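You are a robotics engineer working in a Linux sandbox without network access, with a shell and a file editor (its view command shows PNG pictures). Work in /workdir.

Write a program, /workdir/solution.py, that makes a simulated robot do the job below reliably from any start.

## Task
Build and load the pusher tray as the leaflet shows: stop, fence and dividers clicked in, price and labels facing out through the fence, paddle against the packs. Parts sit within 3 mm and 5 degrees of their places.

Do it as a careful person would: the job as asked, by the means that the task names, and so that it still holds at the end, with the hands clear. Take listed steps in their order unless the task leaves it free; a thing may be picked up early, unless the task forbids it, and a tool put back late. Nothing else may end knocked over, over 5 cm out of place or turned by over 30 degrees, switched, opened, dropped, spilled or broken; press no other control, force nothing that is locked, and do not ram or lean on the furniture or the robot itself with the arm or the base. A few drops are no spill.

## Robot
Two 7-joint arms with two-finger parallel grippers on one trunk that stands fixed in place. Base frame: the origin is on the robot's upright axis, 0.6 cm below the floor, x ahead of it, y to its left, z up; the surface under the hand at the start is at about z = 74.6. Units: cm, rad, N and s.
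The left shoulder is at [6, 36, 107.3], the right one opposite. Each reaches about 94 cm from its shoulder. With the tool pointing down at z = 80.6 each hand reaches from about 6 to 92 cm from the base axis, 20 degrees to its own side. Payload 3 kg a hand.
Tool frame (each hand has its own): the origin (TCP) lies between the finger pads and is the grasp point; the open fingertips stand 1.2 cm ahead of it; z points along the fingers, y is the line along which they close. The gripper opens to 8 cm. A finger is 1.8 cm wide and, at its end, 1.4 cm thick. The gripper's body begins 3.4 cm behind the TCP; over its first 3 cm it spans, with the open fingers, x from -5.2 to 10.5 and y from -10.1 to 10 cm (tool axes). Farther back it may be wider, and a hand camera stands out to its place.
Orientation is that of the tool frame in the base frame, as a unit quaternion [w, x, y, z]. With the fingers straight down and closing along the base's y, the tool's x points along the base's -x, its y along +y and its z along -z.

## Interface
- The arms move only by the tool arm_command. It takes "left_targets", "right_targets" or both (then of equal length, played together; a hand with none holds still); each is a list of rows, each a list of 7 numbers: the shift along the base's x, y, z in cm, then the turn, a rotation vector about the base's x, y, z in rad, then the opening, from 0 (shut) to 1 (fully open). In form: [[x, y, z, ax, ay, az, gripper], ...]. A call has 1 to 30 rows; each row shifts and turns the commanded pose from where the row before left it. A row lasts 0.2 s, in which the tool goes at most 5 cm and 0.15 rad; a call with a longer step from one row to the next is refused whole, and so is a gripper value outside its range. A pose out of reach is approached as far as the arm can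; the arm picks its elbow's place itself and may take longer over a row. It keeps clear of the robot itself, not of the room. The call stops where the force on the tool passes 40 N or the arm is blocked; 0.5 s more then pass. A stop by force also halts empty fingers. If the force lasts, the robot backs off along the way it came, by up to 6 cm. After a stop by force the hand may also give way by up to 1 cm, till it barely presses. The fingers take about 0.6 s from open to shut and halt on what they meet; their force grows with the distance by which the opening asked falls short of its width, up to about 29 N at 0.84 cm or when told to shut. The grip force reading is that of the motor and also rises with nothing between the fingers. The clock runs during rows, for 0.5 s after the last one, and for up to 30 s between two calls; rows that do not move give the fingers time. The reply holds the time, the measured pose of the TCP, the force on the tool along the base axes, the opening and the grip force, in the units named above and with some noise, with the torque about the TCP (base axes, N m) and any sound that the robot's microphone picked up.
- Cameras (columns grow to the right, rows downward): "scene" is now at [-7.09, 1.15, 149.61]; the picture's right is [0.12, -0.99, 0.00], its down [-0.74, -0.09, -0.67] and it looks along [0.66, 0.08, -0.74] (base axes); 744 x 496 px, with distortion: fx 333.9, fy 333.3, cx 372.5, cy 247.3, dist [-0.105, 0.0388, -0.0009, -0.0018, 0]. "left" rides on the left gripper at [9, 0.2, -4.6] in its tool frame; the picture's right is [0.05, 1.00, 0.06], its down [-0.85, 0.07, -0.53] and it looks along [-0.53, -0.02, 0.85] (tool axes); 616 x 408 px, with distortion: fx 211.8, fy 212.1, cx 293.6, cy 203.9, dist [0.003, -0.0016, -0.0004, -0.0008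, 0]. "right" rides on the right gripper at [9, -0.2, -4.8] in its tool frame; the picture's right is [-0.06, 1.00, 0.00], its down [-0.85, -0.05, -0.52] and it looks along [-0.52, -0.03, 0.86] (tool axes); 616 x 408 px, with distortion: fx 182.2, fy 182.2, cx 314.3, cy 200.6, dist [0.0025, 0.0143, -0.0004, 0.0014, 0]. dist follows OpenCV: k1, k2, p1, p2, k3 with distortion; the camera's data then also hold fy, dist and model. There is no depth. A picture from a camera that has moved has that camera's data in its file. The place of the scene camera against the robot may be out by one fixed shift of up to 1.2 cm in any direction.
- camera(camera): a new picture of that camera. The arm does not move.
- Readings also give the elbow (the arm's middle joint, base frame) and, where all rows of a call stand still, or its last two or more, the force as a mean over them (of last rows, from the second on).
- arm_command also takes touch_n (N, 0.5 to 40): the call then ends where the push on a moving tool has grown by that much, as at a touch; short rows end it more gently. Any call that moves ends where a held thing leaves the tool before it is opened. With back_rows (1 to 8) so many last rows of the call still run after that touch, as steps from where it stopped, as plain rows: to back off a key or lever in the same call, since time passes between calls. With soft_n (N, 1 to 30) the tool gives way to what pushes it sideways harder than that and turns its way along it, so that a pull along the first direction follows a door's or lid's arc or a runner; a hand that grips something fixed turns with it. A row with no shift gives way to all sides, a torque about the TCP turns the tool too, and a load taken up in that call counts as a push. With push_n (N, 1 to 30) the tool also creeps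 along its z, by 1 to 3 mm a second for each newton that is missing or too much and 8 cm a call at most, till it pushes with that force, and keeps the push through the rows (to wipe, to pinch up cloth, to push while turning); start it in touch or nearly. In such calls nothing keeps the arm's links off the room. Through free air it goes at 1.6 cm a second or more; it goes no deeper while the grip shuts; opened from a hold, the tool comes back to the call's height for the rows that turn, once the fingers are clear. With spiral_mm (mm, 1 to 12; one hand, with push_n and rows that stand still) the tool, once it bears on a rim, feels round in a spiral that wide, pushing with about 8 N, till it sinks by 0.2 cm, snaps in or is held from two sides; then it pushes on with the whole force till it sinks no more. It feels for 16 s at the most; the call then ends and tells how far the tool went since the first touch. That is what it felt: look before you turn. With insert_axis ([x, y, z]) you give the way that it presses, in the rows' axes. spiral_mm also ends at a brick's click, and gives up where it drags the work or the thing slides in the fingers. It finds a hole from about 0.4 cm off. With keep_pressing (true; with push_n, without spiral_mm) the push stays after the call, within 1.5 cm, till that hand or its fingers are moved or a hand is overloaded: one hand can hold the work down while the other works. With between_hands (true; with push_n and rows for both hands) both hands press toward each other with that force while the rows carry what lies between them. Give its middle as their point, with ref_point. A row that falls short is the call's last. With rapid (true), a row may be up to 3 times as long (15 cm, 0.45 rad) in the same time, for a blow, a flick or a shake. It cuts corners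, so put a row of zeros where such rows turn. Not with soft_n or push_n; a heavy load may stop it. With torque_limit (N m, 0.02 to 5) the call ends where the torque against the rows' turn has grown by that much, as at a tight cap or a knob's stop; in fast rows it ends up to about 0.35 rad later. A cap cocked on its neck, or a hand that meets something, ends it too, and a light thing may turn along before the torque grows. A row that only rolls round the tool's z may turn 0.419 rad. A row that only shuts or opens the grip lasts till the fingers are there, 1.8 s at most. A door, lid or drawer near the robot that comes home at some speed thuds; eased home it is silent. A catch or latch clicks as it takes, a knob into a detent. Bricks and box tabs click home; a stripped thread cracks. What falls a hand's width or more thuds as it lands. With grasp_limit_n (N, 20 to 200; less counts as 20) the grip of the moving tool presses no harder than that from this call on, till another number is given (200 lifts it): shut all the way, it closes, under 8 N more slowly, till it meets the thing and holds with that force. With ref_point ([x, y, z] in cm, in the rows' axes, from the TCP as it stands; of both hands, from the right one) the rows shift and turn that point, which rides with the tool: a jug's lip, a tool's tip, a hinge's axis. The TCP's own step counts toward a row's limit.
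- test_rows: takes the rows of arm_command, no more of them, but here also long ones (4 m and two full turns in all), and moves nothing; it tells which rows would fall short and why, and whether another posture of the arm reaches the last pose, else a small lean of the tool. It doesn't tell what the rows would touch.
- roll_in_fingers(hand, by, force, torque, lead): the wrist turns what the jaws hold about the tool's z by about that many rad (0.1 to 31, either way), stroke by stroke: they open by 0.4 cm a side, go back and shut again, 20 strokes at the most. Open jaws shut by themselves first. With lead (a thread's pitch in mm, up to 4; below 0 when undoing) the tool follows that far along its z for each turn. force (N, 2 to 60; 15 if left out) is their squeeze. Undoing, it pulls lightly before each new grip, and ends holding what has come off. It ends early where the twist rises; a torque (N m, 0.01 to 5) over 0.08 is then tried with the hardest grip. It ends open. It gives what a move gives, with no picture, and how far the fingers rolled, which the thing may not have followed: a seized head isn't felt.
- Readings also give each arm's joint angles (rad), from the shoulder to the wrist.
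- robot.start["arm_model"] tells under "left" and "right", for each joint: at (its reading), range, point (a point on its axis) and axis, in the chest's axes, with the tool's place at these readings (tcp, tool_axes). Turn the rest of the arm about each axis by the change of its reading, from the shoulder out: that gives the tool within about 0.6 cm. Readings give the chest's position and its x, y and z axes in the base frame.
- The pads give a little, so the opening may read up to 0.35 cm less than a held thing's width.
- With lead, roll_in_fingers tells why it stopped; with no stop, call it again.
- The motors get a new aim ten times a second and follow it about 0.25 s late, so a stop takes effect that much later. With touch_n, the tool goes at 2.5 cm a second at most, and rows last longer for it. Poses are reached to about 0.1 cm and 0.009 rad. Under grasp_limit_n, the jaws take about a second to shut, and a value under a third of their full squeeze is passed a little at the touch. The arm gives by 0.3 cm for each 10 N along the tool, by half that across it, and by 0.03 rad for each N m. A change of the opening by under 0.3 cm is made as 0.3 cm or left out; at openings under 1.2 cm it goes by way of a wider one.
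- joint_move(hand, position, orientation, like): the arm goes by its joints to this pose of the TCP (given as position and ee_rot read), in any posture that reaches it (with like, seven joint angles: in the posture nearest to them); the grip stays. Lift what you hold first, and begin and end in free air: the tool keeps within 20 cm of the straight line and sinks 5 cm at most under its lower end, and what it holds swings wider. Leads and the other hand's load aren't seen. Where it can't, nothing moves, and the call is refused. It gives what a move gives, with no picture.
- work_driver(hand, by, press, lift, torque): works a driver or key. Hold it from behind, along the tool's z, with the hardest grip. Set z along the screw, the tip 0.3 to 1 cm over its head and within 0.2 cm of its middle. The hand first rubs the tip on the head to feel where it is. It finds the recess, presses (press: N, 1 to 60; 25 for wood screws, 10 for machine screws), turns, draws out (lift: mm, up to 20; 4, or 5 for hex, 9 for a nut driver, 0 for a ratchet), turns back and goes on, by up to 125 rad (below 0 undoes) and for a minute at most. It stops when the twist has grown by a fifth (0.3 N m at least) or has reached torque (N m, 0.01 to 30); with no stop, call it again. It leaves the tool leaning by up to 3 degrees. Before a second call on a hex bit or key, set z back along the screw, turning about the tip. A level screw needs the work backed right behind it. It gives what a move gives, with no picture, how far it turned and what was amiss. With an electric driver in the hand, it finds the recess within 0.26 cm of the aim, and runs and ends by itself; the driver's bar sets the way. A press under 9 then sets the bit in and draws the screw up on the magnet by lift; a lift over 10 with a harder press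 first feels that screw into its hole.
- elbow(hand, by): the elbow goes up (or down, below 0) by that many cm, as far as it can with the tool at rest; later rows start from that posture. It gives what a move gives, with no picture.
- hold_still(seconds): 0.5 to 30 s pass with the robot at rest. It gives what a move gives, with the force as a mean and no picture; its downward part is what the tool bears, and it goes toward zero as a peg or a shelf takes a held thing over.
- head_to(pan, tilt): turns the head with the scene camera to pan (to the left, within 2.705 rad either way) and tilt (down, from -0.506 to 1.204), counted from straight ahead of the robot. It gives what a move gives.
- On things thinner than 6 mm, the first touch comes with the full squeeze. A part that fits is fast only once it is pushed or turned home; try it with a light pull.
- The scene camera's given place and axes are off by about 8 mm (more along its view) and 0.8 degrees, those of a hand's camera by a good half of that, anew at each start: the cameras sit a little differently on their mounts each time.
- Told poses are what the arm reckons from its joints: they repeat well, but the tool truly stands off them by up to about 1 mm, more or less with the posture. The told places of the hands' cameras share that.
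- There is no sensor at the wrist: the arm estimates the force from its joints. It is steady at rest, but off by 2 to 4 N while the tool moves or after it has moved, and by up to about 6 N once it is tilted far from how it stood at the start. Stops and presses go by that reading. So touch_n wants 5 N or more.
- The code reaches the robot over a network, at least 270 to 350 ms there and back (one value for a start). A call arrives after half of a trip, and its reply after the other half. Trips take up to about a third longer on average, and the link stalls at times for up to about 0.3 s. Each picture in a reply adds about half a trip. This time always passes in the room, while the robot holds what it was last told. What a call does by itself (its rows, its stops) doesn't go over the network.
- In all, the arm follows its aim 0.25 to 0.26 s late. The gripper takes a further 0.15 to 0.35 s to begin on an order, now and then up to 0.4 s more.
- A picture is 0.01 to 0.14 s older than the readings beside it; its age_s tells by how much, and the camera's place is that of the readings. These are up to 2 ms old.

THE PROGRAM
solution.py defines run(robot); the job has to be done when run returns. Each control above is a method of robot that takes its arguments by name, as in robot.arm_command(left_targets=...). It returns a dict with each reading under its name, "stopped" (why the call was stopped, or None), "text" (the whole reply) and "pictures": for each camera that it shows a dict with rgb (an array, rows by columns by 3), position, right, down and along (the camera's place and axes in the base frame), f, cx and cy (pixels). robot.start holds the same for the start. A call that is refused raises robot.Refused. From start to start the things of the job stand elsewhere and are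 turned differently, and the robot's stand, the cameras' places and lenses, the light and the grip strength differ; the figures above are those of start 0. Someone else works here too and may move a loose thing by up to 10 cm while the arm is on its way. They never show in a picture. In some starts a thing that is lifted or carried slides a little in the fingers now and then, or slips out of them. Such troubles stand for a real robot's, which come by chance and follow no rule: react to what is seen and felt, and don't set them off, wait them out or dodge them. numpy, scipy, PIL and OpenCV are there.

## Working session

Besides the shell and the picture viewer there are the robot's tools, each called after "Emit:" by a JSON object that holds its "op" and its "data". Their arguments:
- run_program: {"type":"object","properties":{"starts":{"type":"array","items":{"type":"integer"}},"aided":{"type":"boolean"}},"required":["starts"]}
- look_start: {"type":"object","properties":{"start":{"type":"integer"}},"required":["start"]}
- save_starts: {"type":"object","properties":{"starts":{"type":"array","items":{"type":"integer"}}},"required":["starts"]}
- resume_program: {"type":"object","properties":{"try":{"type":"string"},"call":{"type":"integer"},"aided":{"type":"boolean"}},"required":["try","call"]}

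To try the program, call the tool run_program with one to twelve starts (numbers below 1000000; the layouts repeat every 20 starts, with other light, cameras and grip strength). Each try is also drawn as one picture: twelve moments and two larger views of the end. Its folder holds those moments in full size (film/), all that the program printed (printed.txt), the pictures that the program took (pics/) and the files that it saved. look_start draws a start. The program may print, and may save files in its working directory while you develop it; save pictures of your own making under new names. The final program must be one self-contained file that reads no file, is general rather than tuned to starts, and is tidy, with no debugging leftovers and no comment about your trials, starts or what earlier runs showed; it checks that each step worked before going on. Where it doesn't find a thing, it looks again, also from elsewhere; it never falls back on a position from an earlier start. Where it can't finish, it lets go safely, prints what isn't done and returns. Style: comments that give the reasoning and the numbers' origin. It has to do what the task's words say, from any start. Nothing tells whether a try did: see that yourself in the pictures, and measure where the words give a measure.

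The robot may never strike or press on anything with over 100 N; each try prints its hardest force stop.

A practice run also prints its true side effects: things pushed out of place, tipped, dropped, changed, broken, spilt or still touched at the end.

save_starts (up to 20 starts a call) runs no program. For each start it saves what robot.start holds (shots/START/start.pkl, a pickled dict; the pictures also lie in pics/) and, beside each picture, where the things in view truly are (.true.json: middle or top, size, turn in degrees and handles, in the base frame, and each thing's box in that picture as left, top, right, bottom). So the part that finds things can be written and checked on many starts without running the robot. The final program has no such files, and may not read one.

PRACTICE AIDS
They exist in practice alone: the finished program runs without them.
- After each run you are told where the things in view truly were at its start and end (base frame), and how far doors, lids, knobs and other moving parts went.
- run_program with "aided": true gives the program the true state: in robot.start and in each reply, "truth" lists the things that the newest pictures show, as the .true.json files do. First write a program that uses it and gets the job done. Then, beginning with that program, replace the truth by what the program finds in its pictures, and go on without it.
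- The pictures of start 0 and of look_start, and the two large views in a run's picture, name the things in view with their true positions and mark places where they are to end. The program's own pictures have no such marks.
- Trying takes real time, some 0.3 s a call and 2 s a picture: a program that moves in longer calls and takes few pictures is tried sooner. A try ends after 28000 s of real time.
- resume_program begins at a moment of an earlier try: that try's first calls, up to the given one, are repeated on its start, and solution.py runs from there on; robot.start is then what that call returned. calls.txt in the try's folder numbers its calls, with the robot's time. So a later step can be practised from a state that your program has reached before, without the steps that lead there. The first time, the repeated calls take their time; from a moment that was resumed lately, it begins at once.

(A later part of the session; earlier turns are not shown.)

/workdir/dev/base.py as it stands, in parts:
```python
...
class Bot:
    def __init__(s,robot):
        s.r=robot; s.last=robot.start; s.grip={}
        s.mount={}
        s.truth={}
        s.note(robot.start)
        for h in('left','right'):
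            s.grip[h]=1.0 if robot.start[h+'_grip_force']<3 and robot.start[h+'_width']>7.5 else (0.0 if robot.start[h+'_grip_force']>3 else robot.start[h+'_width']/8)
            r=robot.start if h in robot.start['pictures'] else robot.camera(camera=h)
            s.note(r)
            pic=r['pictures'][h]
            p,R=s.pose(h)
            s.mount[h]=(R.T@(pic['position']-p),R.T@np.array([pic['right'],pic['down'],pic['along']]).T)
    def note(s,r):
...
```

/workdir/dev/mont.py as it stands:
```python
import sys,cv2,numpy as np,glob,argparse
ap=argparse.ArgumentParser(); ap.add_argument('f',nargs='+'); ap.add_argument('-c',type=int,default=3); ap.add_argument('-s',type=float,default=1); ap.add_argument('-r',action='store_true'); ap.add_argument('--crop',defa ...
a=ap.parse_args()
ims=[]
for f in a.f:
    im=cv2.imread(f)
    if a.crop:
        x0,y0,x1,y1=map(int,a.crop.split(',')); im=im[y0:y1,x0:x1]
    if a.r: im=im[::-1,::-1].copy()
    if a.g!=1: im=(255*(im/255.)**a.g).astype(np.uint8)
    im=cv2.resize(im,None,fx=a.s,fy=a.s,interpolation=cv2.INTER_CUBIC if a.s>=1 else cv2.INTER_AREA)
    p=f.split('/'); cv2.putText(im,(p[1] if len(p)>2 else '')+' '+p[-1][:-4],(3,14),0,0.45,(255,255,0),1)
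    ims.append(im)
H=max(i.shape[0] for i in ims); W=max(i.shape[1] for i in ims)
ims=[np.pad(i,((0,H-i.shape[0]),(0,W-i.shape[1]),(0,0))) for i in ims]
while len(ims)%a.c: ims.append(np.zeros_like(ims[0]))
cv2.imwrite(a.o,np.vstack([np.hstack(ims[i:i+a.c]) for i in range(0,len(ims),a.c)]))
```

View /workdir/tmp/m.png

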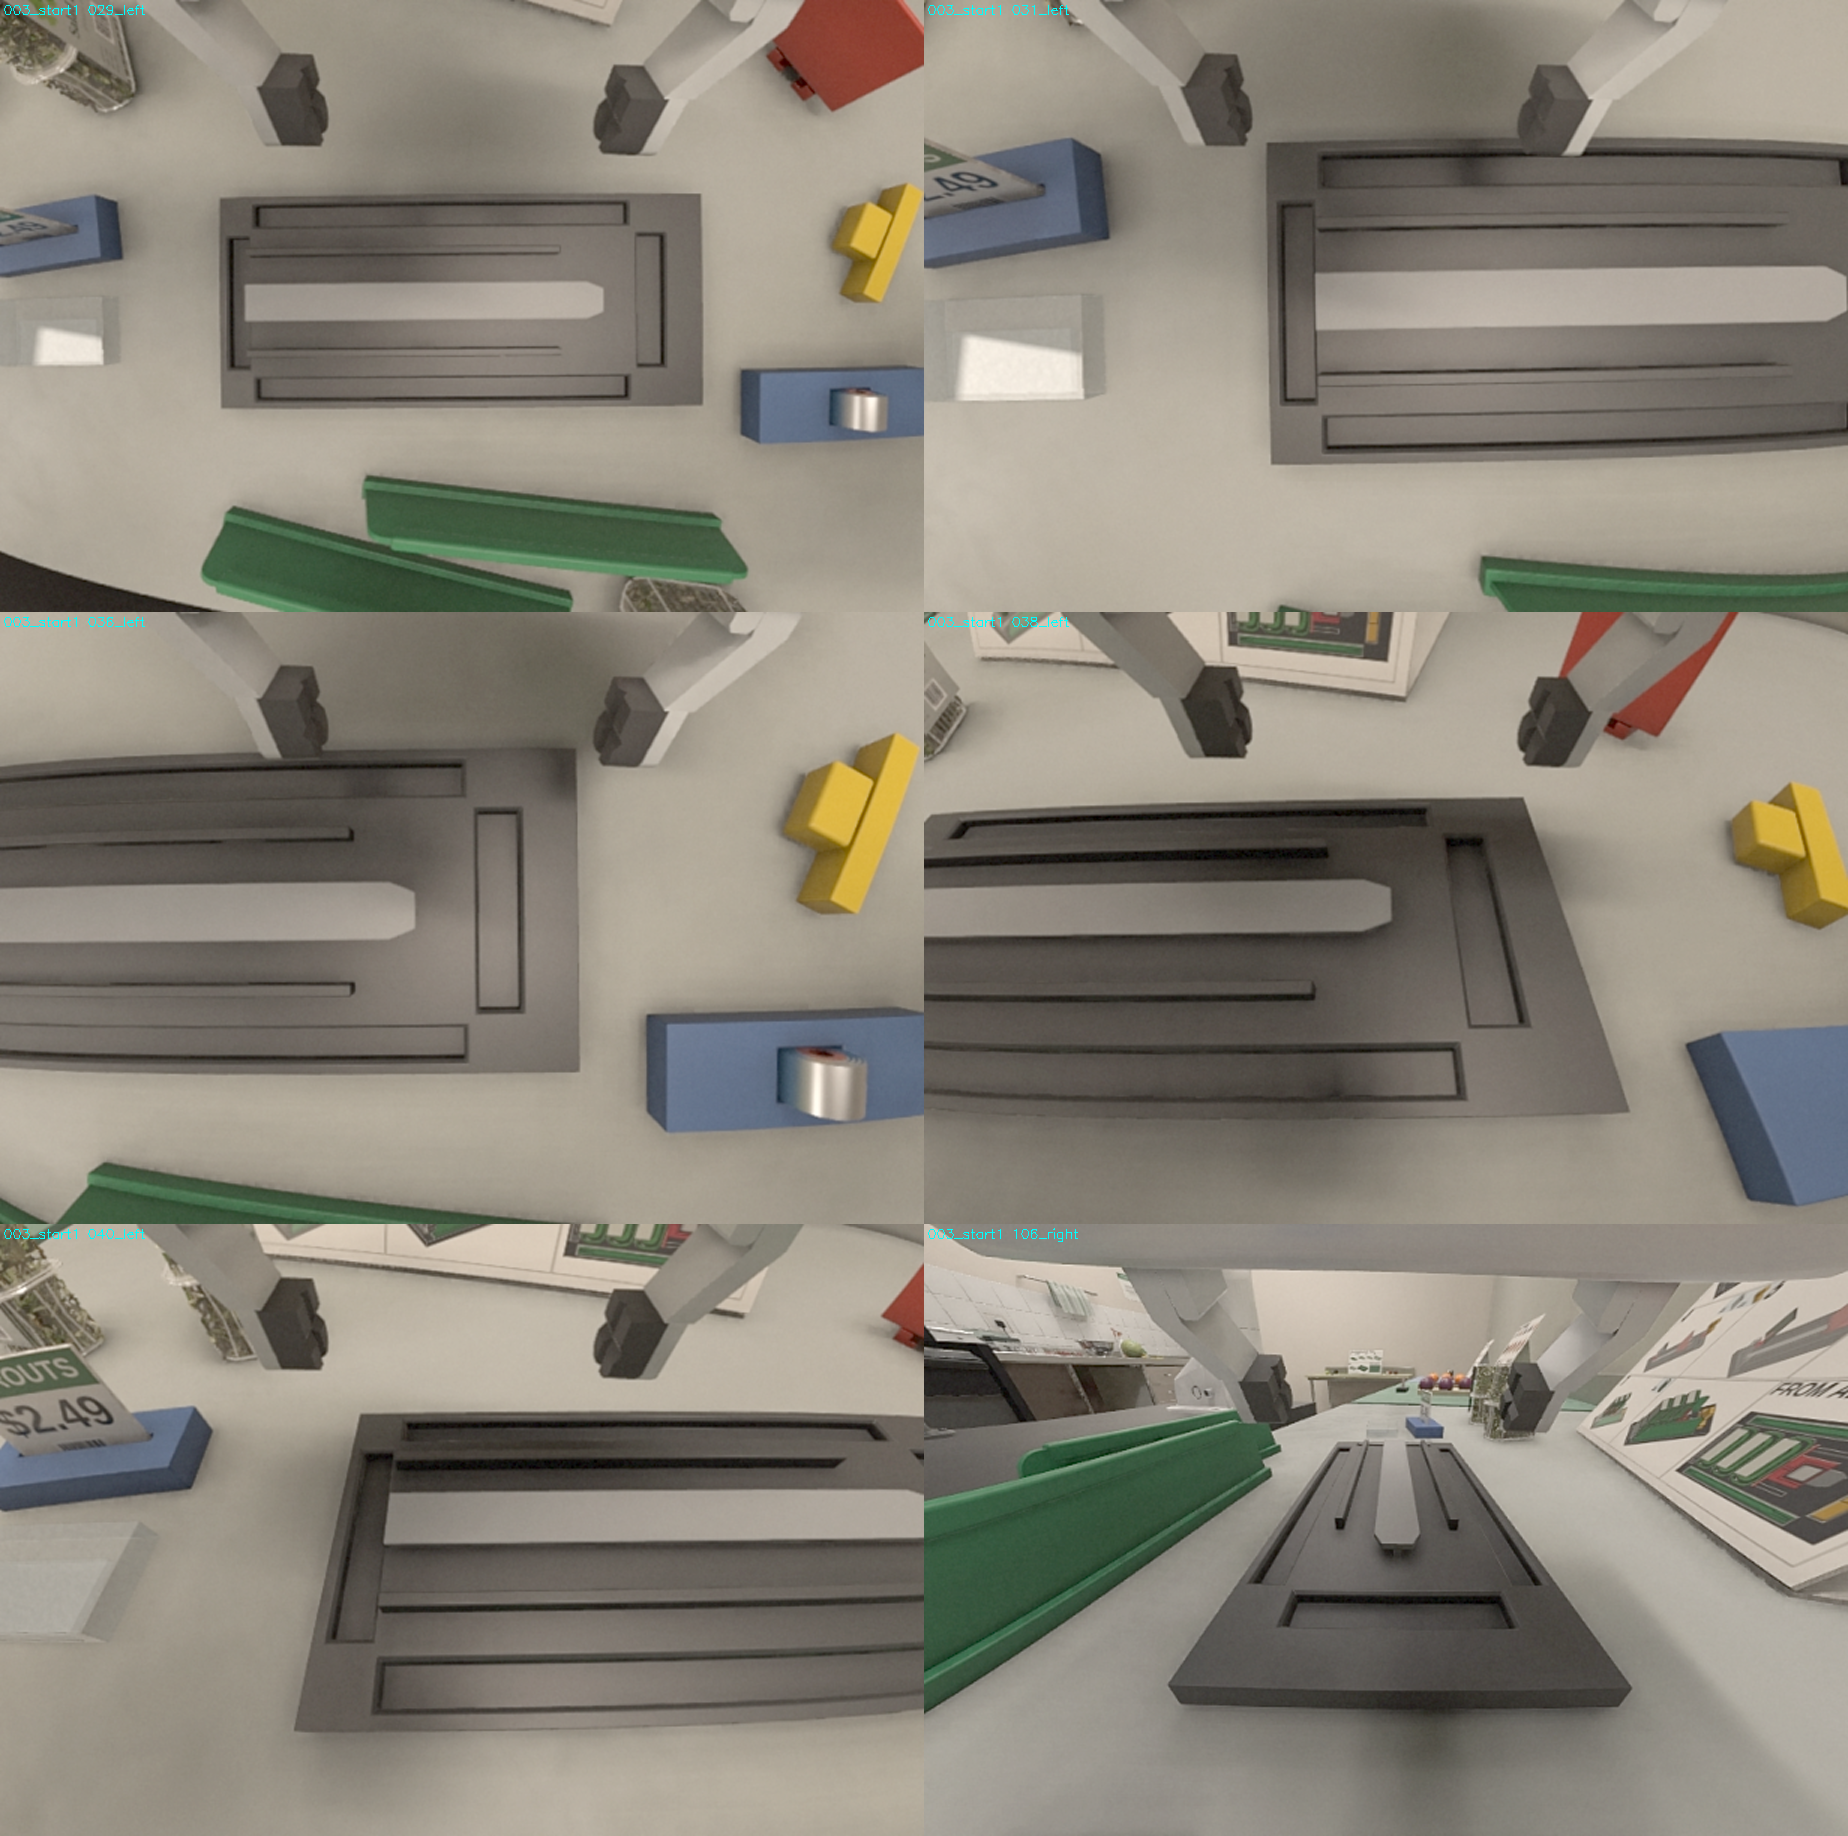

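View /workdir/tmp/m2.png

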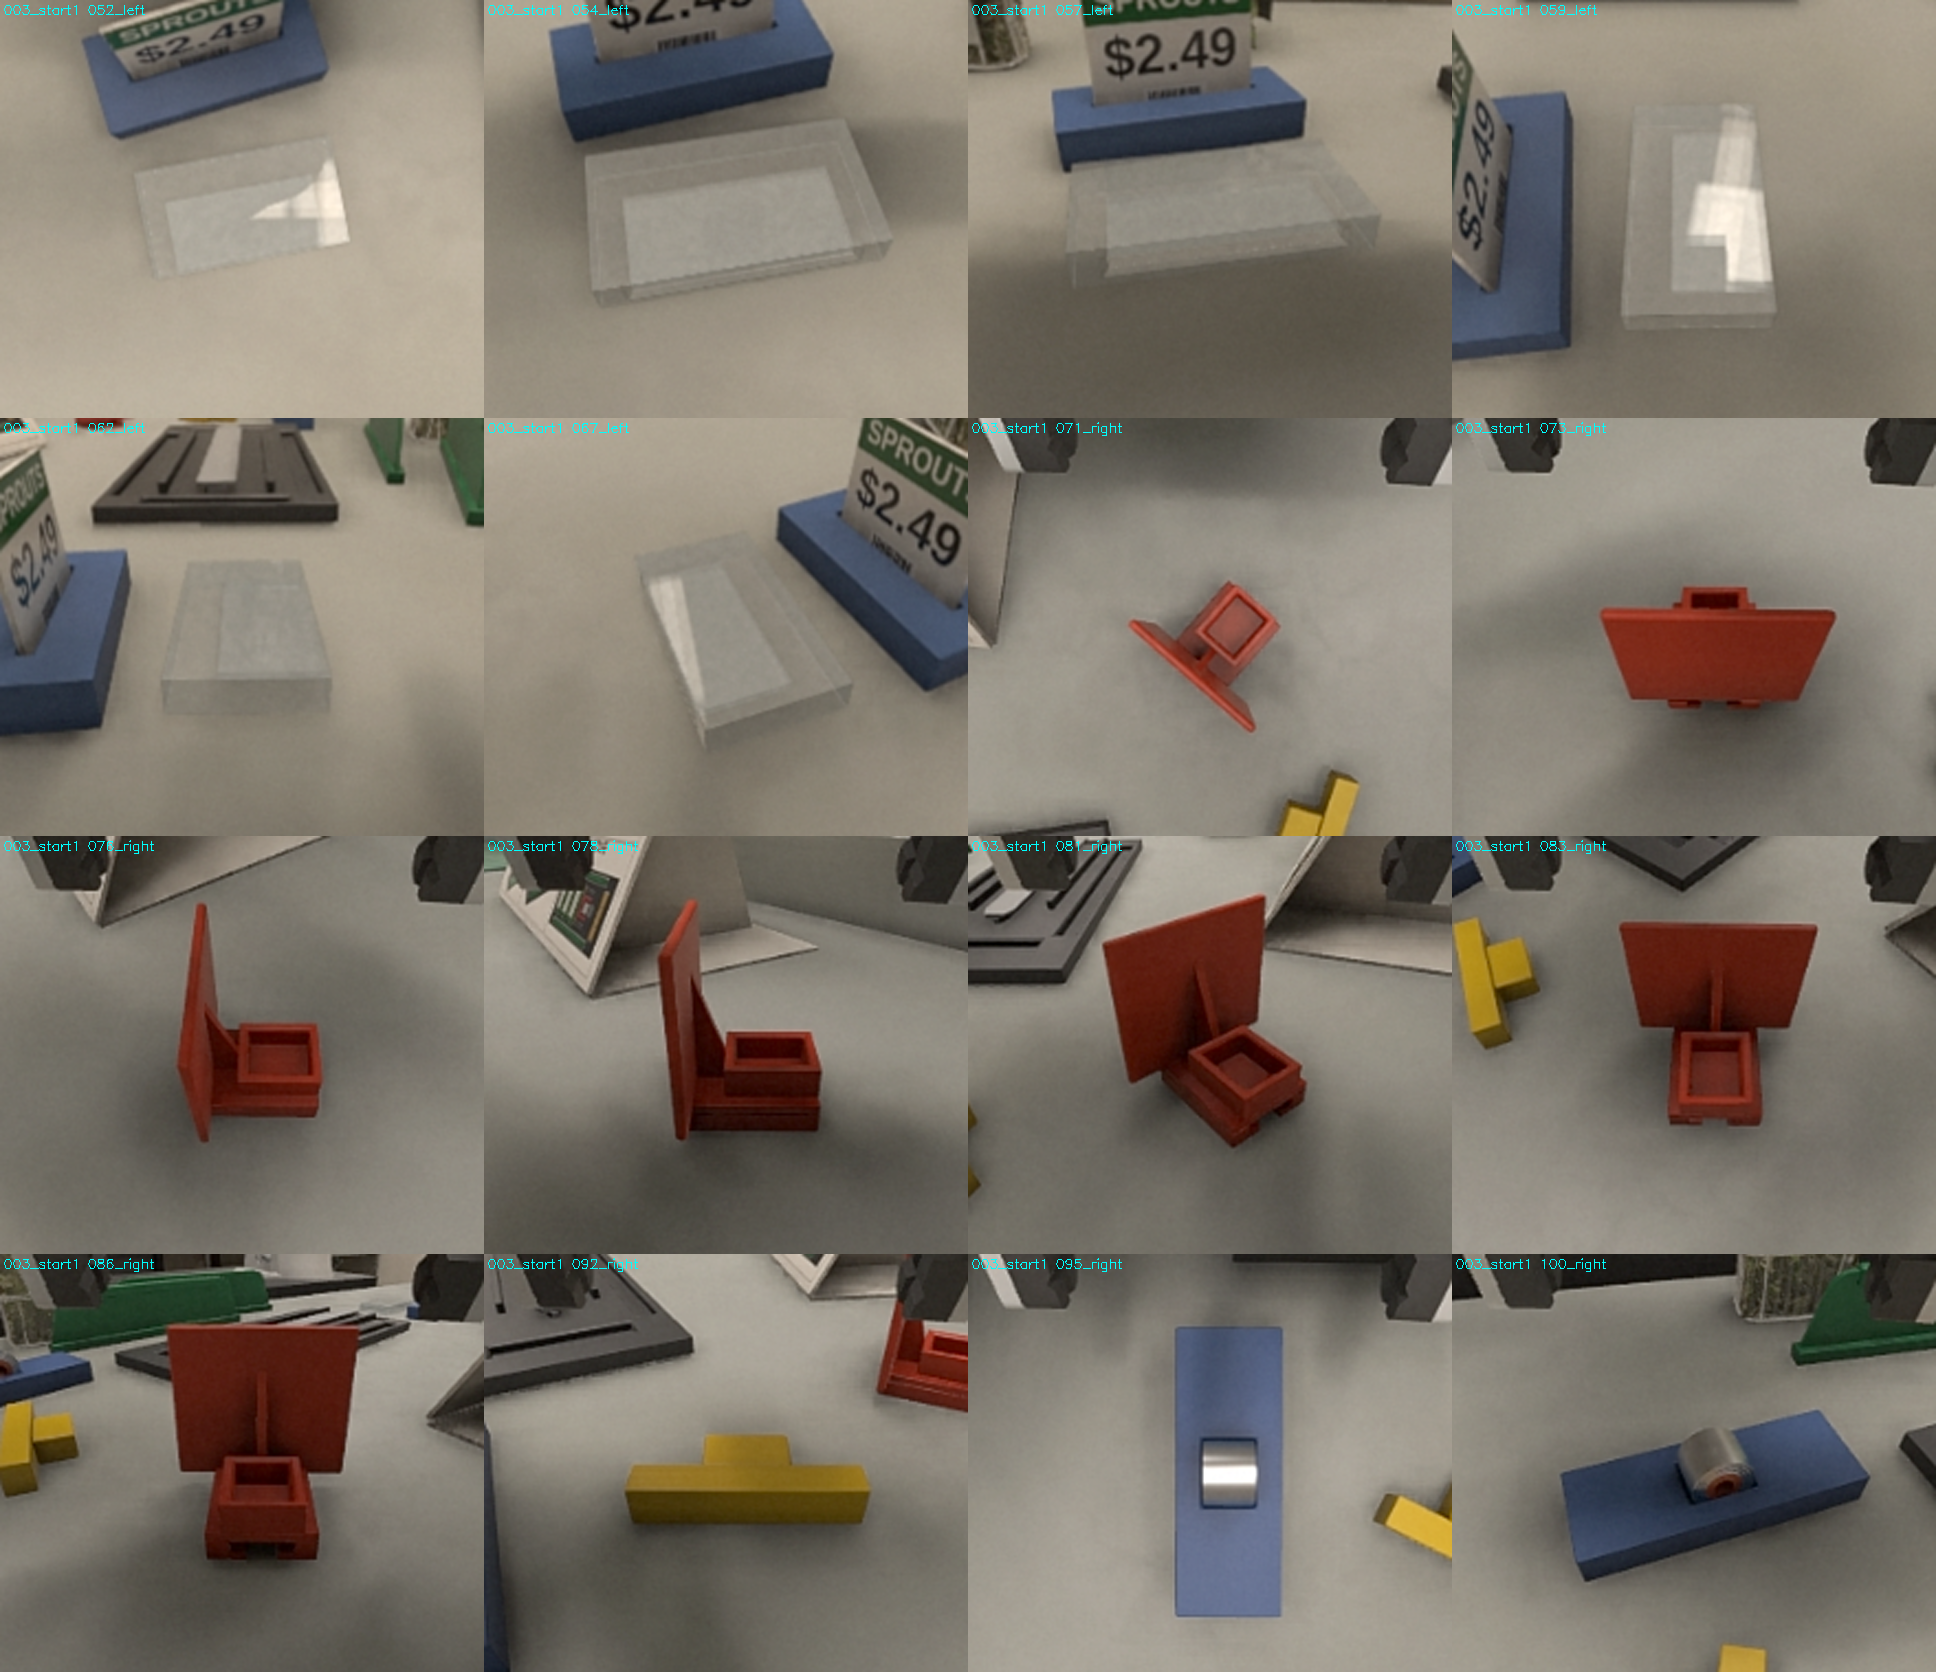

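```bash
mkdir -p /workdir/src && cd /workdir
python3 -c "
import pickle
for s in range(20):
    d=pickle.load(open(f'shots/{s}/start.pkl','rb'))
    print(s,[(p.get('model'),p.get('dist')[:2].tolist()) for c,p in d['pictures'].items()])
" | head -20
cat > src/a_geom.py <<'EOF'
import itertools

import cv2
import numpy as np
from scipy.spatial import ConvexHull
from scipy.spatial.transform import Rotation

# ---------------------------------------------------------------------------------------------
# Geometry. Lengths are in cm, angles in rad; a pose is a 4 x 4 matrix.
# ---------------------------------------------------------------------------------------------

X, Y, Z = np.eye(3)
DEG = np.pi / 180


def unit(v):
    v = np.asarray(v, float)
    return v / np.maximum(np.linalg.norm(v, axis=-1, keepdims=True), 1e-12)


def pose(at=(0, 0, 0), axes=np.eye(3)):
    T = np.eye(4)
    T[:3, :3], T[:3, 3] = axes, at
    return T


def shift(x=0.0, y=0.0, z=0.0):
    return pose((x, y, z))


def turn(vector):
    return pose(axes=cv2.Rodrigues(np.array(vector, float))[0])


def inverse(T):
    return pose(-T[:3, :3].T @ T[:3, 3], T[:3, :3].T)


def carry(T, points):
    return np.asarray(points, float) @ T[:3, :3].T + T[:3, 3]


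def step_between(A, B):
    """Shift and rotation vector, along the base's axes, that take pose A to pose B."""
    return np.r_[B[:3, 3] - A[:3, 3], Rotation.from_matrix(B[:3, :3] @ A[:3, :3].T).as_rotvec()]


def stepped(T, step):
    return pose(T[:3, 3] + step[:3], turn(step[3:6])[:3, :3] @ T[:3, :3])


def apart(A, B):
    """Distance and angle between two poses."""
    step = step_between(A, B)
    return np.linalg.norm(step[:3]), np.linalg.norm(step[3:])


def box(x, y, z):
    """Corners of a box; each argument is a (low, high) pair or a half width."""
    return np.array(list(itertools.product(*[(-a, a) if np.isscalar(a) else a for a in (x, y, z)])), float)


class Solid:
    """The convex hull of some points."""

    def __init__(self, corners):
        self.corners = np.asarray(corners, float)
        planes = np.unique(ConvexHull(self.corners).equations.round(6) + 0.0, axis=0)
        self.normals, self.offsets = planes[:, :3], planes[:, 3]

    def gap(self, points):
        """Distance of points from the solid: below zero inside, somewhat short beside an edge."""
        return (points @ self.normals.T + self.offsets).max(axis=-1)

    def edges(self):
        """Both ends of each sharp edge, and the normals of its two faces."""
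        on = abs(self.corners @ self.normals.T + self.offsets) < 1e-3
        for i, j in itertools.combinations(range(len(self.normals)), 2):
            ends = self.corners[on[:, i] & on[:, j]]
            if len(ends) >= 2:
                order = np.argsort(ends @ np.cross(self.normals[i], self.normals[j]))
                yield ends[order[0]], ends[order[-1]], self.normals[i], self.normals[j]

    def hides(self, eye, points, grown):
        """Whether the line from the eye to each point passes through the solid, grown by so much."""
        a = self.normals @ eye + self.offsets - grown
        b = points @ self.normals.T + self.offsets - grown
        cut = a / np.where(abs(a - b) < 1e-9, 1e-9, a - b)
        enter = np.where(a > 0, cut, 0).max(axis=1)
        leave = np.where(b > 0, cut, 1).min(axis=1)
        return (enter < leave) & ~((a > 0) & (b > 0)).any(axis=1)


class Shape:
    """A union of solids, with points strung along those of its edges that can show in a picture."""

    def __init__(self, hulls, spacing=0.3):
        self.solids = [Solid(h) for h in hulls]
        self.corners = np.vstack([s.corners for s in self.solids])
        self.low, self.high = self.corners.min(axis=0), self.corners.max(axis=0)
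        self.middle = (self.low + self.high) / 2
        self.radius = np.linalg.norm(self.corners - self.middle, axis=1).max()
        rows = []
        ring = (np.arange(24) + 0.37) * np.pi / 12
        for number, (a, b, n1, n2) in enumerate(e for s in self.solids for e in s.edges()):
            count = int(np.linalg.norm(b - a) / spacing)
            along = unit(b - a)
            around = 0.02 * (np.outer(np.cos(ring), n1) + np.outer(np.sin(ring), np.cross(along, n1)))
            for point in a + np.outer((np.arange(count) + 0.5) / max(count, 1), b - a):
                # Where two solids meet flush, half or all of a small ring round the edge is
                # inside the union, and there is no edge to be seen.
                if (self.gap(point + around) < 0).sum() not in (12, 24):
                    rows.append(np.r_[point, along, n1, n2, number])
        rows = np.array(rows)
        self.points, self.along = rows[:, 0:3], rows[:, 3:6]
        self.faces, self.edge = rows[:, 6:12].reshape(-1, 2, 3), rows[:, 12].astype(int)

    def gap(self, points):
        return np.min([s.gap(points) for s in self.solids], axis=0)

    def hides(self, eye, points, grown):
        return np.any([s.hides(eye, points, grown) for s in self.solids], axis=0)
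EOF
cat > dev/vis0.py <<'EOF'
# dev-only measuring bench: parametric models + hand-eye, numeric Jacobians
import json,glob,sys
exec(open('/workdir/src/a_geom.py').read())
class V:
    def __init__(s,f):
        s.f=f; d=json.load(open(f[:-4]+'.json')); s.cam=f[:-4].split('_')[-1]
        s.bgr=cv2.imread(f); s.img=cv2.GaussianBlur(s.bgr.astype(np.float32),(0,0),0.5)
        s.told=pose(d['position'],Rotation.from_matrix(np.array([d['right'],d['down'],d['along']]).T).as_matrix())
        s.k=(d['f'],d['fy'],d['cx'],d['cy']); s.d=d['dist']; s.T=s.told
    def proj(s,P,T=None):
        T=s.T if T is None else T
        q=(np.asarray(P)-T[:3,3])@T[:3,:3]; z=np.maximum(q[...,2],1e-3); x=q[...,0]/z; y=q[...,1]/z
        k1,k2,p1,p2,k3=s.d; r=np.minimum(x*x+y*y,5); g=1+k1*r+k2*r*r
        return np.stack([s.k[0]*(x*g+2*p1*x*y+p2*(r+2*x*x))+s.k[2],s.k[1]*(y*g+p1*(r+2*y*y)+2*p2*x*y)+s.k[3]],-1)
    def ray(s,u):
        K=np.array([[s.k[0],0,s.k[2]],[0,s.k[1],s.k[3]],[0,0,1]])
        q=cv2.undistortPointsIter(np.array(u,float).reshape(-1,1,2),K,np.array(s.d,float),None,None,(3,50,1e-6)).reshape(-1,2)
        return unit(np.c_[q,np.ones(len(q))]@s.T[:3,:3].T)
def ortho(v,T,xr,yr,ppc=40,gam=0.6,grid=1):
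    # picture of plane z=0 of frame T; x right, y up
    xs=np.arange(xr[0],xr[1],1/ppc); ys=np.arange(yr[1],yr[0],-1/ppc)
    G=np.stack([*np.meshgrid(xs,ys),np.zeros((len(ys),len(xs)))],-1)
    u=v.proj(carry(T,G)).astype(np.float32)
    im=cv2.remap(v.bgr,u[...,0],u[...,1],cv2.INTER_CUBIC); im=(255*(im/255.)**gam).astype(np.uint8)
    for x in np.arange(np.ceil(xr[0]),xr[1],grid):
        c=int(round((x-xr[0])*ppc)); cv2.putText(im,'%g'%x,(c-6,12),0,0.35,(255,255,0),1)
        for y in np.arange(np.ceil(yr[0]),yr[1],grid):
            r=int(round((yr[1]-y)*ppc)); cv2.drawMarker(im,(c,r),(255,255,0),0,4,1)
    for y in np.arange(np.ceil(yr[0]),yr[1],grid): cv2.putText(im,'%g'%y,(2,int((yr[1]-y)*ppc)+4),0,0.35,(255,255,0),1)
    return im
def search(v,P,A,R):
    u=v.proj(P); t=unit(v.proj(P+0.01*A)-u); n=np.c_[-t[:,1],t[:,0]]
    d=np.arange(-R-1,R+1.01,0.5)
    G=(u[:,None,None]+n[:,None,None]*d[None,:,None,None]+t[:,None,None]*np.array([-2,-1,0,1,2])[None,None,:,None]).astype(np.float32).reshape(len(u),-1,2)
    pr=cv2.remap(v.img,G[...,0],G[...,1],cv2.INTER_CUBIC).reshape(len(u),len(d),5,3).mean(2)
    g=np.linalg.norm(pr[:,2:]-pr[:,:-2],axis=2); d=d[1:-1]
    pk=(g[:,1:-1]>=g[:,2:])&(g[:,1:-1]>g[:,:-2])
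    sc=np.where(pk,g[:,1:-1]*np.exp(-.5*(d[1:-1]/(R*.6))**2),0); i=sc.argmax(1)+1; k=np.arange(len(u))
    a,b,c=g[k,i-1],g[k,i],g[k,i+1]
    off=d[i]+0.5*0.5*(a-c)/np.minimum(a-2*b+c,-1e-6)
    H,W=v.bgr.shape[:2]
    ok=(sc.max(1)>2.5)&(u[:,0]>R+3)&(u[:,0]<W-R-4)&(u[:,1]>R+3)&(u[:,1]<H-R-4)
    return u+n*off[:,None],n,ok*np.minimum(b/12,1)
def camT(v,p):
    T=v.told@stepped(np.eye(4),np.array([p.get(v.cam+str(i),0) for i in range(6)]))
    T[:3,3]+=[p.get(v.f+str(i),0) for i in range(3)]
    return T
def bench(views,model,p,sig,Rs=(12,8,5,3,2,2,2),verbose=True):
    """model(p)->(segments Nx2x3 world, [hull corner arrays world]); sig: prior sigma of free params"""
    keys=list(sig); p0={k:p.get(k,0) for k in keys}
    for k in keys:
        p.setdefault(k,0)
        if k[:-1] in('left','right','scene') or '.png' in k: p0[k]=0
    for R in Rs:
        S,H=model(p); sol=[Solid(h) for h in H]
        idx=[];fr=[]
        for i,(a,b) in enumerate(S):
            n=max(1,int(np.linalg.norm(b-a)/0.25)); idx+=[i]*n; fr+=list((np.arange(n)+.7)/(n+.4))
        idx=np.array(idx); fr=np.array(fr)[:,None]
        pts=lambda S:S[idx,0]*(1-fr)+S[idx,1]*fr
        P=pts(S); A=unit(S[idx,1]-S[idx,0]); M=[]
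        for v in views:
            v.T=camT(v,p); vis=~np.any([s.hides(v.T[:3,3],P,-0.01) for s in sol],0)&((P-v.T[:3,3])@v.T[:3,2]>2)
            j=np.where(vis)[0]
            if not len(j): continue
            u,n,w=search(v,P[j],A[j],R); k=w>0; M.append((v,j[k],u[k],n[k],w[k])); v.dbg=(P[j],u[k])
        def res(p):
            P=pts(model(p)[0]); return np.concatenate([((v.proj(P[j],camT(v,p))-u)*n).sum(1) for v,j,u,n,w in M])
        w0=np.concatenate([m[4] for m in M])
        r=res(p); J=np.array([(res({**p,k:p[k]+1e-4})-r)/1e-4 for k in keys]).T
        Pi=np.array([1/sig[k]**2 for k in keys]); e=np.array([p[k]-p0[k] for k in keys]); dx=np.zeros(len(keys))
        for it in range(8):
            rr=r+J@dx; w=w0/(1+(rr/(R*.2))**2)**(1 if it<3 else 2)
            Hs=J.T@(J*w[:,None])+np.diag(Pi); dx=-np.linalg.solve(Hs,J.T@(w*r)+Pi*e)
        for k,d in zip(keys,dx): p[k]+=d
    for v in views: v.T=camT(v,p)
    sd=np.sqrt(np.diag(np.linalg.inv(Hs)))
    if verbose: print('n',len(r),'med',np.median(abs(rr)).round(3),' '.join('%s=%.3f(%.3f)'%(k,p[k],s) for k,s in zip(keys,sd) if '.png' not in k))
    return p
def draw(views,out='/workdir/tmp/m.png',c=3,size=600,gam=.6):
    ims=[]
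    for v in views:
        u=v.proj(v.dbg[0]); H,W=v.bgr.shape[:2]; u=u[(u[:,0]>0)&(u[:,0]<W)&(u[:,1]>0)&(u[:,1]<H)]
        if not len(u): continue
        m=(u.min(0)+u.max(0))/2; k=size/((u.max(0)-u.min(0)).max()+24)
        im=cv2.warpAffine(v.bgr,np.array([[-k,0,size/2+k*m[0]],[0,-k,size/2+k*m[1]]]),(size,size),flags=cv2.INTER_CUBIC); im=(255*(im/255.)**gam).astype(np.uint8)
        for q in u: cv2.circle(im,tuple(np.round(size/2-(q-m)*k).astype(int).tolist()),1,(255,255,0),-1)
        ims.append(im)
    while len(ims)%c: ims.append(ims[0]*0)
    cv2.imwrite(out,np.vstack([np.hstack(ims[i:i+c]) for i in range(0,len(ims),c)]))
def loop(P): P=np.array(P,float); return [[P[i],P[(i+1)%len(P)]] for i in range(len(P))]
def rect(x0,x1,y0,y1,z): return loop([[x0,y0,z],[x1,y0,z],[x1,y1,z],[x0,y1,z]])
def bedges(B):
    return [[B[i],B[i^m]] for i in range(8) for m in(1,2,4) if i<i^m]
EOF
cat > dev/m1.py <<'EOF'
exec(open('/workdir/dev/vis0.py').read())
import pickle
D='/workdir/runs/003_start1/pics/'
vs=[V(D+n+'.png') for n in '029_left 031_left 033_left 036_left 038_left 040_left 043_left 045_left 048_left 062_left 103_right 106_right 097_right 095_right 081_right 000_right 071_right 100_right'.split()]
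s=29.2/30
def model(p):
    T=shift(p['x'],p['y'],p['z'])@turn(Z*p['yaw'])
    B=box(15,p['w'],(0,p['h']))
    rail=[[p['r0'],-p['rw'],p['rh']],[p['r1'],-p['rw'],p['rh']],[p['r2'],-p['rt'],p['rh']],[p['r2'],p['rt'],p['rh']],[p['r1'],p['rw'],p['rh']],[p['r0'],p['rw'],p['rh']]]
    S=np.array(bedges(B)+loop(rail))
    return carry(T,S*p['s']),[carry(T,B*p['s'])]
p=dict(x=44.3,y=-5.5,z=73.15,yaw=-81*DEG,s=s,w=6.6,h=1.2,r0=-13,r1=7.6,r2=8.6,rw=1.1,rt=.7,rh=1.95)
he={c+str(i):.4 if i<3 else .01 for c in('left','right') for i in range(6)}
p=bench(vs,model,p,dict(he,x=.1,y=.1,z=.05,yaw=.02,h=.3,r0=.5,r1=.5,r2=.5,rw=.2,rt=.2,rh=.05),Rs=(16,12,8,5,3))
p=bench(vs,model,p,dict(he,x=1,y=1,z=1,yaw=.02,s=.1,w=.1,h=.3,r0=.5,r1=.5,r2=.5,rw=.2,rt=.2,rh=.3),Rs=(4,3,2,2,2))
p=bench(vs,model,p,dict(he,x=1,y=1,z=1,yaw=.02,s=.1,w=.1,h=.3,r0=.5,r1=.5,r2=.5,rw=.2,rt=.2,rh=.3,**{v.f+str(i):.04 for v in vs for i in range(3)}),Rs=(2,2,2))
for v in vs: print(v.f[-13:],np.round([p[v.f+str(i)] for i in range(3)],3))
pickle.dump(p,open('/workdir/tmp/p1.pkl','wb'))
T=shift(p['x'],p['y'],p['z'])@turn(Z*p['yaw'])@np.diag([p['s']]*3+[1])@shift(z=p['h'])
cv2.imwrite('/workdir/tmp/m.png',np.hstack([ortho(vs[1],T,(-16,-8),(-7.5,7.5),70),ortho(vs[3],T,(4,16),(-7.5,7.5),70)]))
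EOF
python3 dev/m1.py
```

```text
0 [('radial', [-0.105, 0.0388]), ('radial', [0.0025, 0.0143]), ('radial', [0.003, -0.0016])]
1 [('radial', [-0.1519, 0.0345]), ('radial', [-0.053, 0.0155]), ('radial', [-0.0181, -0.0068])]
2 [('radial', [-0.1121, 0.0392]), ('radial', [-0.0493, 0.0345]), ('radial', [-0.0538, 0.001])]
3 [('radial', [-0.0878, 0.02]), ('radial', [-0.0335, 0.0025]), ('radial', [-0.0048, 0.0075])]
4 [('radial', [-0.0802, 0.0301]), ('radial', [0.0028, -0.0216]), ('radial', [-0.0218, 0.0228])]
5 [('radial', [-0.1108, 0.0284]), ('radial', [-0.0339, 0.0179]), ('radial', [-0.0087, 0.0015])]
6 [('radial', [-0.1501, 0.0271]), ('radial', [-0.0459, 0.0226]), ('radial', [-0.0262, 0.0195])]
7 [('radial', [-0.1298, 0.0328]), ('radial', [-0.0503, 0.0218]), ('radial', [-0.0278, -0.0069])]
8 [('radial', [-0.0812, 0.0114]), ('radial', [-0.0301, 0.0041]), ('radial', [-0.0546, 0.0103])]
9 [('radial', [-0.1443, 0.0432]), ('radial', [-0.0708, 0.0077]), ('radial', [-0.0466, 0.0274])]
10 [('radial', [-0.1317, 0.0231]), ('radial', [-0.0616, 0.0023]), ('radial', [-0.0304, 0.0193])]
11 [('radial', [-0.1207, 0.0243]), ('radial', [-0.0448, 0.0078]), ('radial', [-0.0689, 0.0057])]
12 [('radial', [-0.0949, 0.0397]), ('radial', [-0.0292, -0.0154]), ('radial', [-0.0403, 0.0109])]
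13 [('radial', [-0.1026, 0.0458]), ('radial', [-0.066, 0.0343]), ('radial', [-0.0453, 0.0144])]
14 [('radial', [-0.1475, 0.0321]), ('radial', [-0.0648, 0.0333]), ('radial', [-0.0139, 0.017])]
15 [('radial', [-0.1489, 0.0291]), ('radial', [-0.0096, 0.0214]), ('radial', [-0.0703, 0.0192])]
16 [('radial', [-0.1029, 0.0205]), ('radial', [-0.0753, 0.017]), ('radial', [-0.0752, 0.0375])]
17 [('radial', [-0.1131, 0.0336]), ('radial', [-0.0699, 0.0393]), ('radial', [-0.0423, 0.0014])]
18 [('radial', [-0.1427, 0.037]), ('radial', [-0.0569, 0.012]), ('radial', [-0.0525, 0.0205])]
19 [('radial', [-0.0777, 0.0139]), ('radial', [-0.0526, 0.0031]), ('radial', [-0.035, 0.0073])]
n 8290 med 0.153 left0=0.117(0.005) left1=-0.253(0.006) left2=-0.203(0.005) left3=-0.004(0.000) left4=-0.000(0.000) left5=0.010(0.000) right0=0.303(0.007) right1=0.179(0.009) right2=-1.197(0.006) right3=0.006(0.000) right4=0.004(0.000) right5=-0.006(0.000) x=44.338(0.002) y=-5.512(0.003) z=73.307(0.009) yaw=-1.410(0.000) h=0.995(0.009) r0=-12.918(0.012) r1=7.505(0.047) r2=8.509(0.012) rw=1.098(0.002) rt=0.698(0.020) rh=1.765(0.010)
n 8278 med 0.14 left0=0.122(0.006) left1=-0.247(0.006) left2=-0.216(0.008) left3=-0.004(0.000) left4=-0.000(0.000) left5=0.010(0.000) right0=0.301(0.008) right1=0.178(0.010) right2=-1.205(0.007) right3=0.005(0.000) right4=0.004(0.000) right5=-0.006(0.000) x=44.339(0.002) y=-5.510(0.004) z=73.339(0.011) yaw=-1.410(0.000) s=0.974(0.000) w=6.594(0.003) h=0.969(0.010) r0=-12.909(0.013) r1=7.496(0.053) r2=8.510(0.014) rw=1.097(0.002) rt=0.697(0.022) rh=1.737(0.011)
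n 8275 med 0.094 left0=0.120(0.019) left1=-0.243(0.022) left2=-0.202(0.037) left3=-0.003(0.001) left4=-0.000(0.000) left5=0.011(0.001) right0=0.319(0.022) right1=0.167(0.028) right2=-1.183(0.034) right3=0.005(0.000) right4=0.004(0.001) right5=-0.006(0.001) x=44.337(0.014) y=-5.507(0.015) z=73.316(0.034) yaw=-1.411(0.001) s=0.975(0.001) w=6.596(0.004) h=0.967(0.011) r0=-12.905(0.012) r1=7.508(0.046) r2=8.504(0.013) rw=1.097(0.002) rt=0.693(0.019) rh=1.737(0.012)
/029_left.png [0.018 0.012 0.006]
/031_left.png [ 0.006 -0.005  0.002]
/033_left.png [-0.033  0.015 -0.006]
/036_left.png [ 0.008 -0.004 -0.013]
/038_left.png [-0.017 -0.037 -0.005]
/040_left.png [-0.006  0.003  0.015]
/043_left.png [ 0.022 -0.021  0.002]
/045_left.png [-0.011  0.011 -0.003]
/048_left.png [-0.005 -0.008 -0.013]
/062_left.png [-0.003 -0.     0.006]
103_right.png [-0.     0.028 -0.005]
106_right.png [ 0.024 -0.017  0.004]
097_right.png [-0.016  0.015  0.015]
095_right.png [ 0.001 -0.015 -0.01 ]
081_right.png [ 0.015 -0.002 -0.005]
000_right.png [-0.019  0.012  0.   ]
071_right.png [0.01  0.015 0.011]
100_right.png [ 0.007 -0.002 -0.001]
```

View /workdir/tmp/m.png

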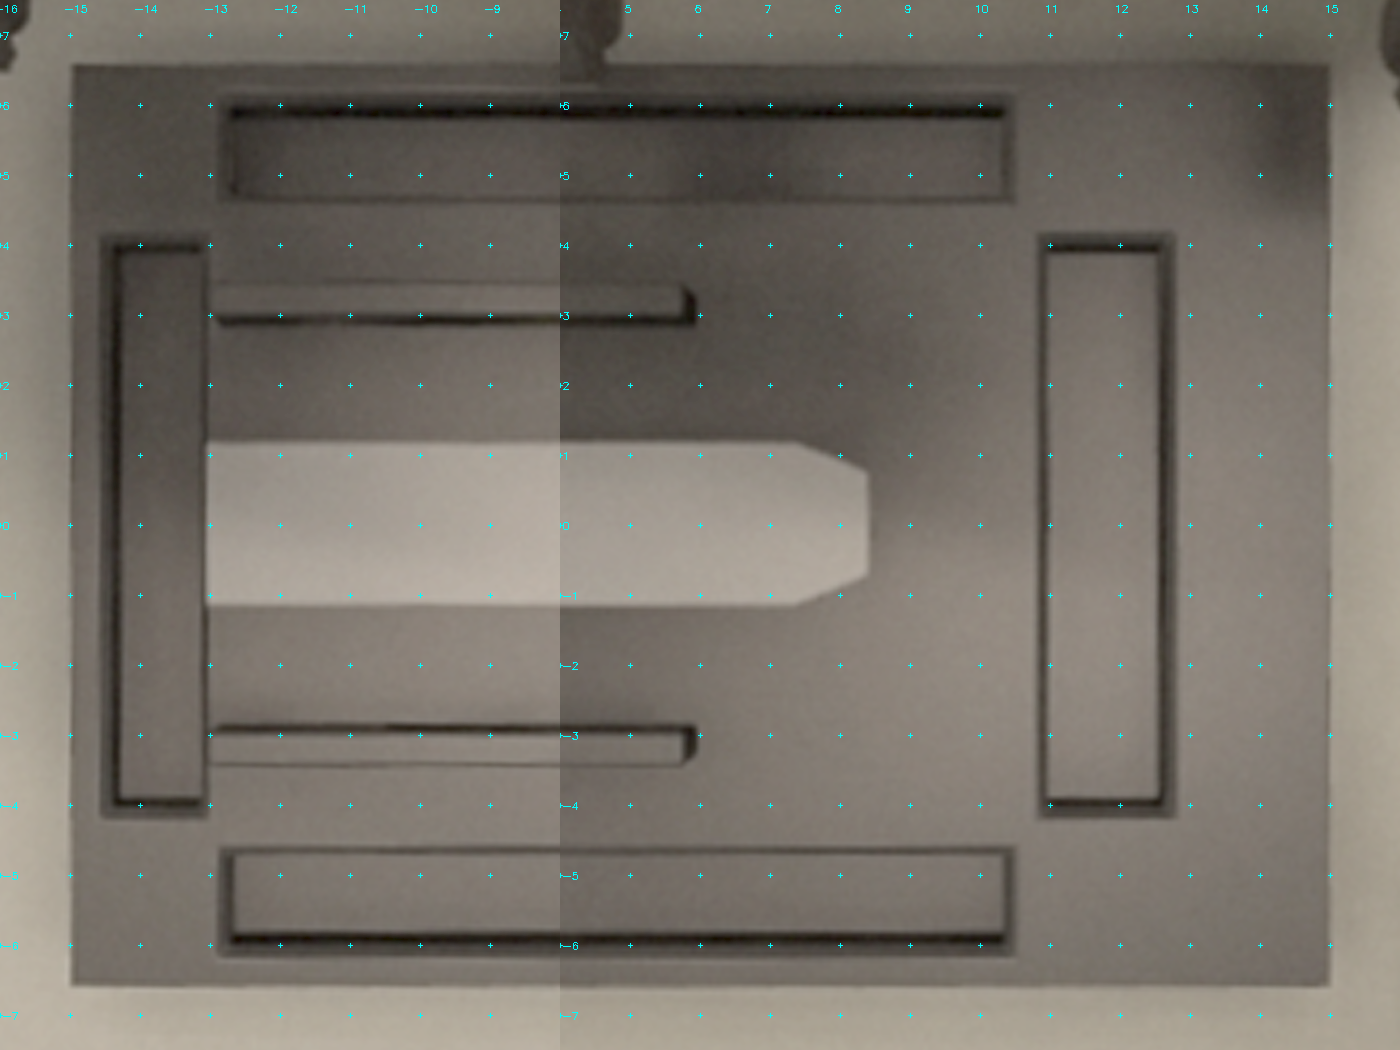

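```bash
cd /workdir && cat > dev/m2.py <<'EOF'
exec(open('/workdir/dev/vis0.py').read())
import pickle
D='/workdir/runs/003_start1/pics/'
p1=pickle.load(open('/workdir/tmp/p1.pkl','rb')); s=p1['s']
he={k:v for k,v in p1.items() if k[:-1] in('left','right')}
def L(n):
    vs=[V(D+n+'.png') for n in n.split()]
    for v in vs: v.T=camT(v,he)
    return vs
SC=np.diag([s,s,s,1])
def TT(p): return shift(p['x'],p['y'],p['z'])@turn(Z*p['yaw'])@SC
def mk(f):
    def model(p):
        Bs=f(p); return carry(TT(p),np.array(sum([bedges(B) for B in Bs],[]))),[carry(TT(p),B) for B in Bs]
    return model
def pv(vs): return {v.f+str(i):.02 for v in vs for i in range(3)}
if __name__=='__main__':
    vs=L('071_right 073_right 076_right 078_right 081_right 083_right 086_right 092_right 090_right')
    f=lambda p:[box((p['p0'],p['p1']),p['pw'],(p['pz0'],p['pz1'])),box((p['p0'],2.5),p['sw'],(0,p['sh'])),box((p['k0'],2.5),p['kw'],(p['sh'],p['kh']))]
    def mp(p):
        S,H=mk(f)(p); return np.vstack([S,carry(TT(p),np.array(rect(p['i0'],p['i1'],-p['iw'],p['iw'],p['kh'])))]),H
    p=dict(he,x=63.8,y=-25.8,z=73.13,yaw=-41*DEG,p0=-2.5,p1=-2.1,pw=3.6,pz0=1.1,pz1=7.2,sw=1.75,sh=1.3,k0=-.8,kw=1.4,kh=2.4,i0=-.5,i1=2.2,iw=1.1)
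    p=bench(vs,mp,p,dict({k:.15 for k in p if k not in he},z=.01,yaw=.02),Rs=(4,3,3,2,2))
    p=bench(vs,mp,p,dict({k:.15 for k in p if k not in he},z=.1,yaw=.02,**pv(vs)),Rs=(2,2,2))
    draw(vs[:1]+vs[2:7])
    T=TT(p); YZ=pose(axes=np.array([Y,Z,X]).T); XZ=pose(axes=np.array([X,Z,-Y]).T)
    Tt=TT(p1)
    a=[ortho(vs[6],T@shift(2.5)@YZ,(-2.5,2.5),(-.5,3),120,grid=.5),ortho(vs[3],T@shift(y=-1.75)@XZ,(-2.8,2.8),(-.5,3),120,grid=.5),ortho(L('106_right')[0],Tt@shift(8.5,0,p1['h'])@YZ,(-2,2),(-.5,3),120,grid=.5)]
    b=[ortho(L('029_left')[0],T@shift(-2.5)@YZ,(-2.5,2.5),(-.5,3),120,grid=.5),ortho(vs[2],T@shift(y=1.1)@XZ,(-2.8,2.8),(-.5,3),120,grid=.5),ortho(L('106_right')[0],Tt@shift(10.95,0,p1['h'])@YZ,(0.5,4.5),(-2,1.5),120,grid=.5)]
    cv2.imwrite('/workdir/tmp/m2.png',np.vstack([np.hstack(a),np.hstack(b)]))
    vs=L('071_right 081_right 083_right 090_right 092_right 095_right 097_right 036_left 038_left 029_left')
    f=lambda p:[box((p['a'],p['b']),p['w'],(0,p['t'])),box((p['b'],1.7),p['kw'],(0,p['t']))]
    p=dict(he,x=52.4,y=-30.6,z=73.13,yaw=73*DEG,a=-1.7,b=-.3,w=4,kw=1.6,t=1.6)
    p=bench(vs,mk(f),p,dict({k:.15 for k in p if k not in he},yaw=.02,**pv(vs)),Rs=(5,4,3,3,2,2))
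    vs=L('095_right 097_right 100_right 036_left 038_left 029_left 090_right')
    def ms(p):
        S,H=mk(lambda p:[box(p['a'],p['w'],(0,p['t']))])(p); return np.vstack([S,carry(TT(p),np.array(rect(-p['i'],p['i'],-p['iw'],p['iw'],p['t'])))]),H+[carry(TT(p),box(1.2,1,(1,3.3)))]
    p=dict(he,x=41.6,y=-30,z=73.13,yaw=-81*DEG,a=6,w=2.2,t=1.6,i=1.45,iw=1.15)
    p=bench(vs,ms,p,dict({k:.15 for k in p if k not in he},yaw=.02,**pv(vs)),Rs=(5,4,3,3,2,2))
    vs=L('052_left 054_left 057_left 059_left 062_left 064_left 067_left')
    def mf(p):
        S,H=mk(lambda p:[box(p['a'],p['w'],(0,p['t']))])(p); return np.vstack([S,carry(TT(p),np.array(rect(p['i'],p['a'],-p['iw'],p['iw'],p['it'])))]),[]
    p=dict(he,x=38.5,y=20,z=73.13,yaw=190*DEG,a=2.2,w=4,t=1.2)
    p=bench(vs,mk(lambda p:[box(p['a'],p['w'],(0,p['t']))]),p,dict({k:.15 for k in p if k not in he},yaw=.02,**pv(vs)),Rs=(3,3,2,2))
    T=TT(p)
    a=[ortho(v,T@shift(z=1.2),(-3,3),(-5,5),70,gam=1) for v in (vs[0],vs[1],vs[3])]+[ortho(vs[2],T@shift(2.2)@pose(axes=np.array([Z,Y,-X]).T),(-2,3),(-5,5),70,gam=1)]
    a=np.hstack(a); cv2.imwrite('/workdir/tmp/m3.png',np.clip((a-100.)*3.5,0,255))
EOF
python3 dev/m2.py
```

```text
n 2373 med 0.238 x=63.823(0.007) y=-25.793(0.006) z=73.136(0.009) yaw=-0.715(0.001) p0=-2.463(0.011) p1=-2.086(0.011) pw=3.541(0.008) pz0=1.026(0.028) pz1=7.170(0.013) sw=1.995(0.008) sh=1.187(0.016) k0=-0.924(0.017) kw=1.471(0.008) kh=2.380(0.013) i0=-0.515(0.022) i1=2.192(0.020) iw=1.146(0.013)
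n 2372 med 0.178 x=63.829(0.010) y=-25.798(0.010) z=73.168(0.018) yaw=-0.715(0.001) p0=-2.469(0.011) p1=-2.098(0.011) pw=3.546(0.008) pz0=0.986(0.029) pz1=7.130(0.019) sw=2.000(0.008) sh=1.152(0.019) k0=-0.939(0.016) kw=1.470(0.008) kh=2.347(0.017) i0=-0.530(0.021) i1=2.187(0.020) iw=1.144(0.013)
n 1633 med 0.174 x=52.362(0.010) y=-30.641(0.013) z=73.113(0.014) yaw=1.275(0.001) a=-1.616(0.013) b=-0.265(0.013) w=3.979(0.008) kw=1.544(0.014) t=1.540(0.011)
n 1191 med 0.103 x=41.606(0.010) y=-29.981(0.010) z=73.152(0.017) yaw=-1.409(0.001) a=6.009(0.008) w=2.191(0.004) t=1.521(0.012) i=1.463(0.014) iw=1.146(0.013)
n 871 med 0.217 x=38.502(0.011) y=19.991(0.010) z=73.100(0.025) yaw=3.318(0.002) a=2.192(0.006) w=3.985(0.007) t=1.200(0.023)[ WARN:0@1.365] global loadsave.cpp:1063 imwrite_ Unsupported depth image for selected encoder is fallbacked to CV_8U.
```

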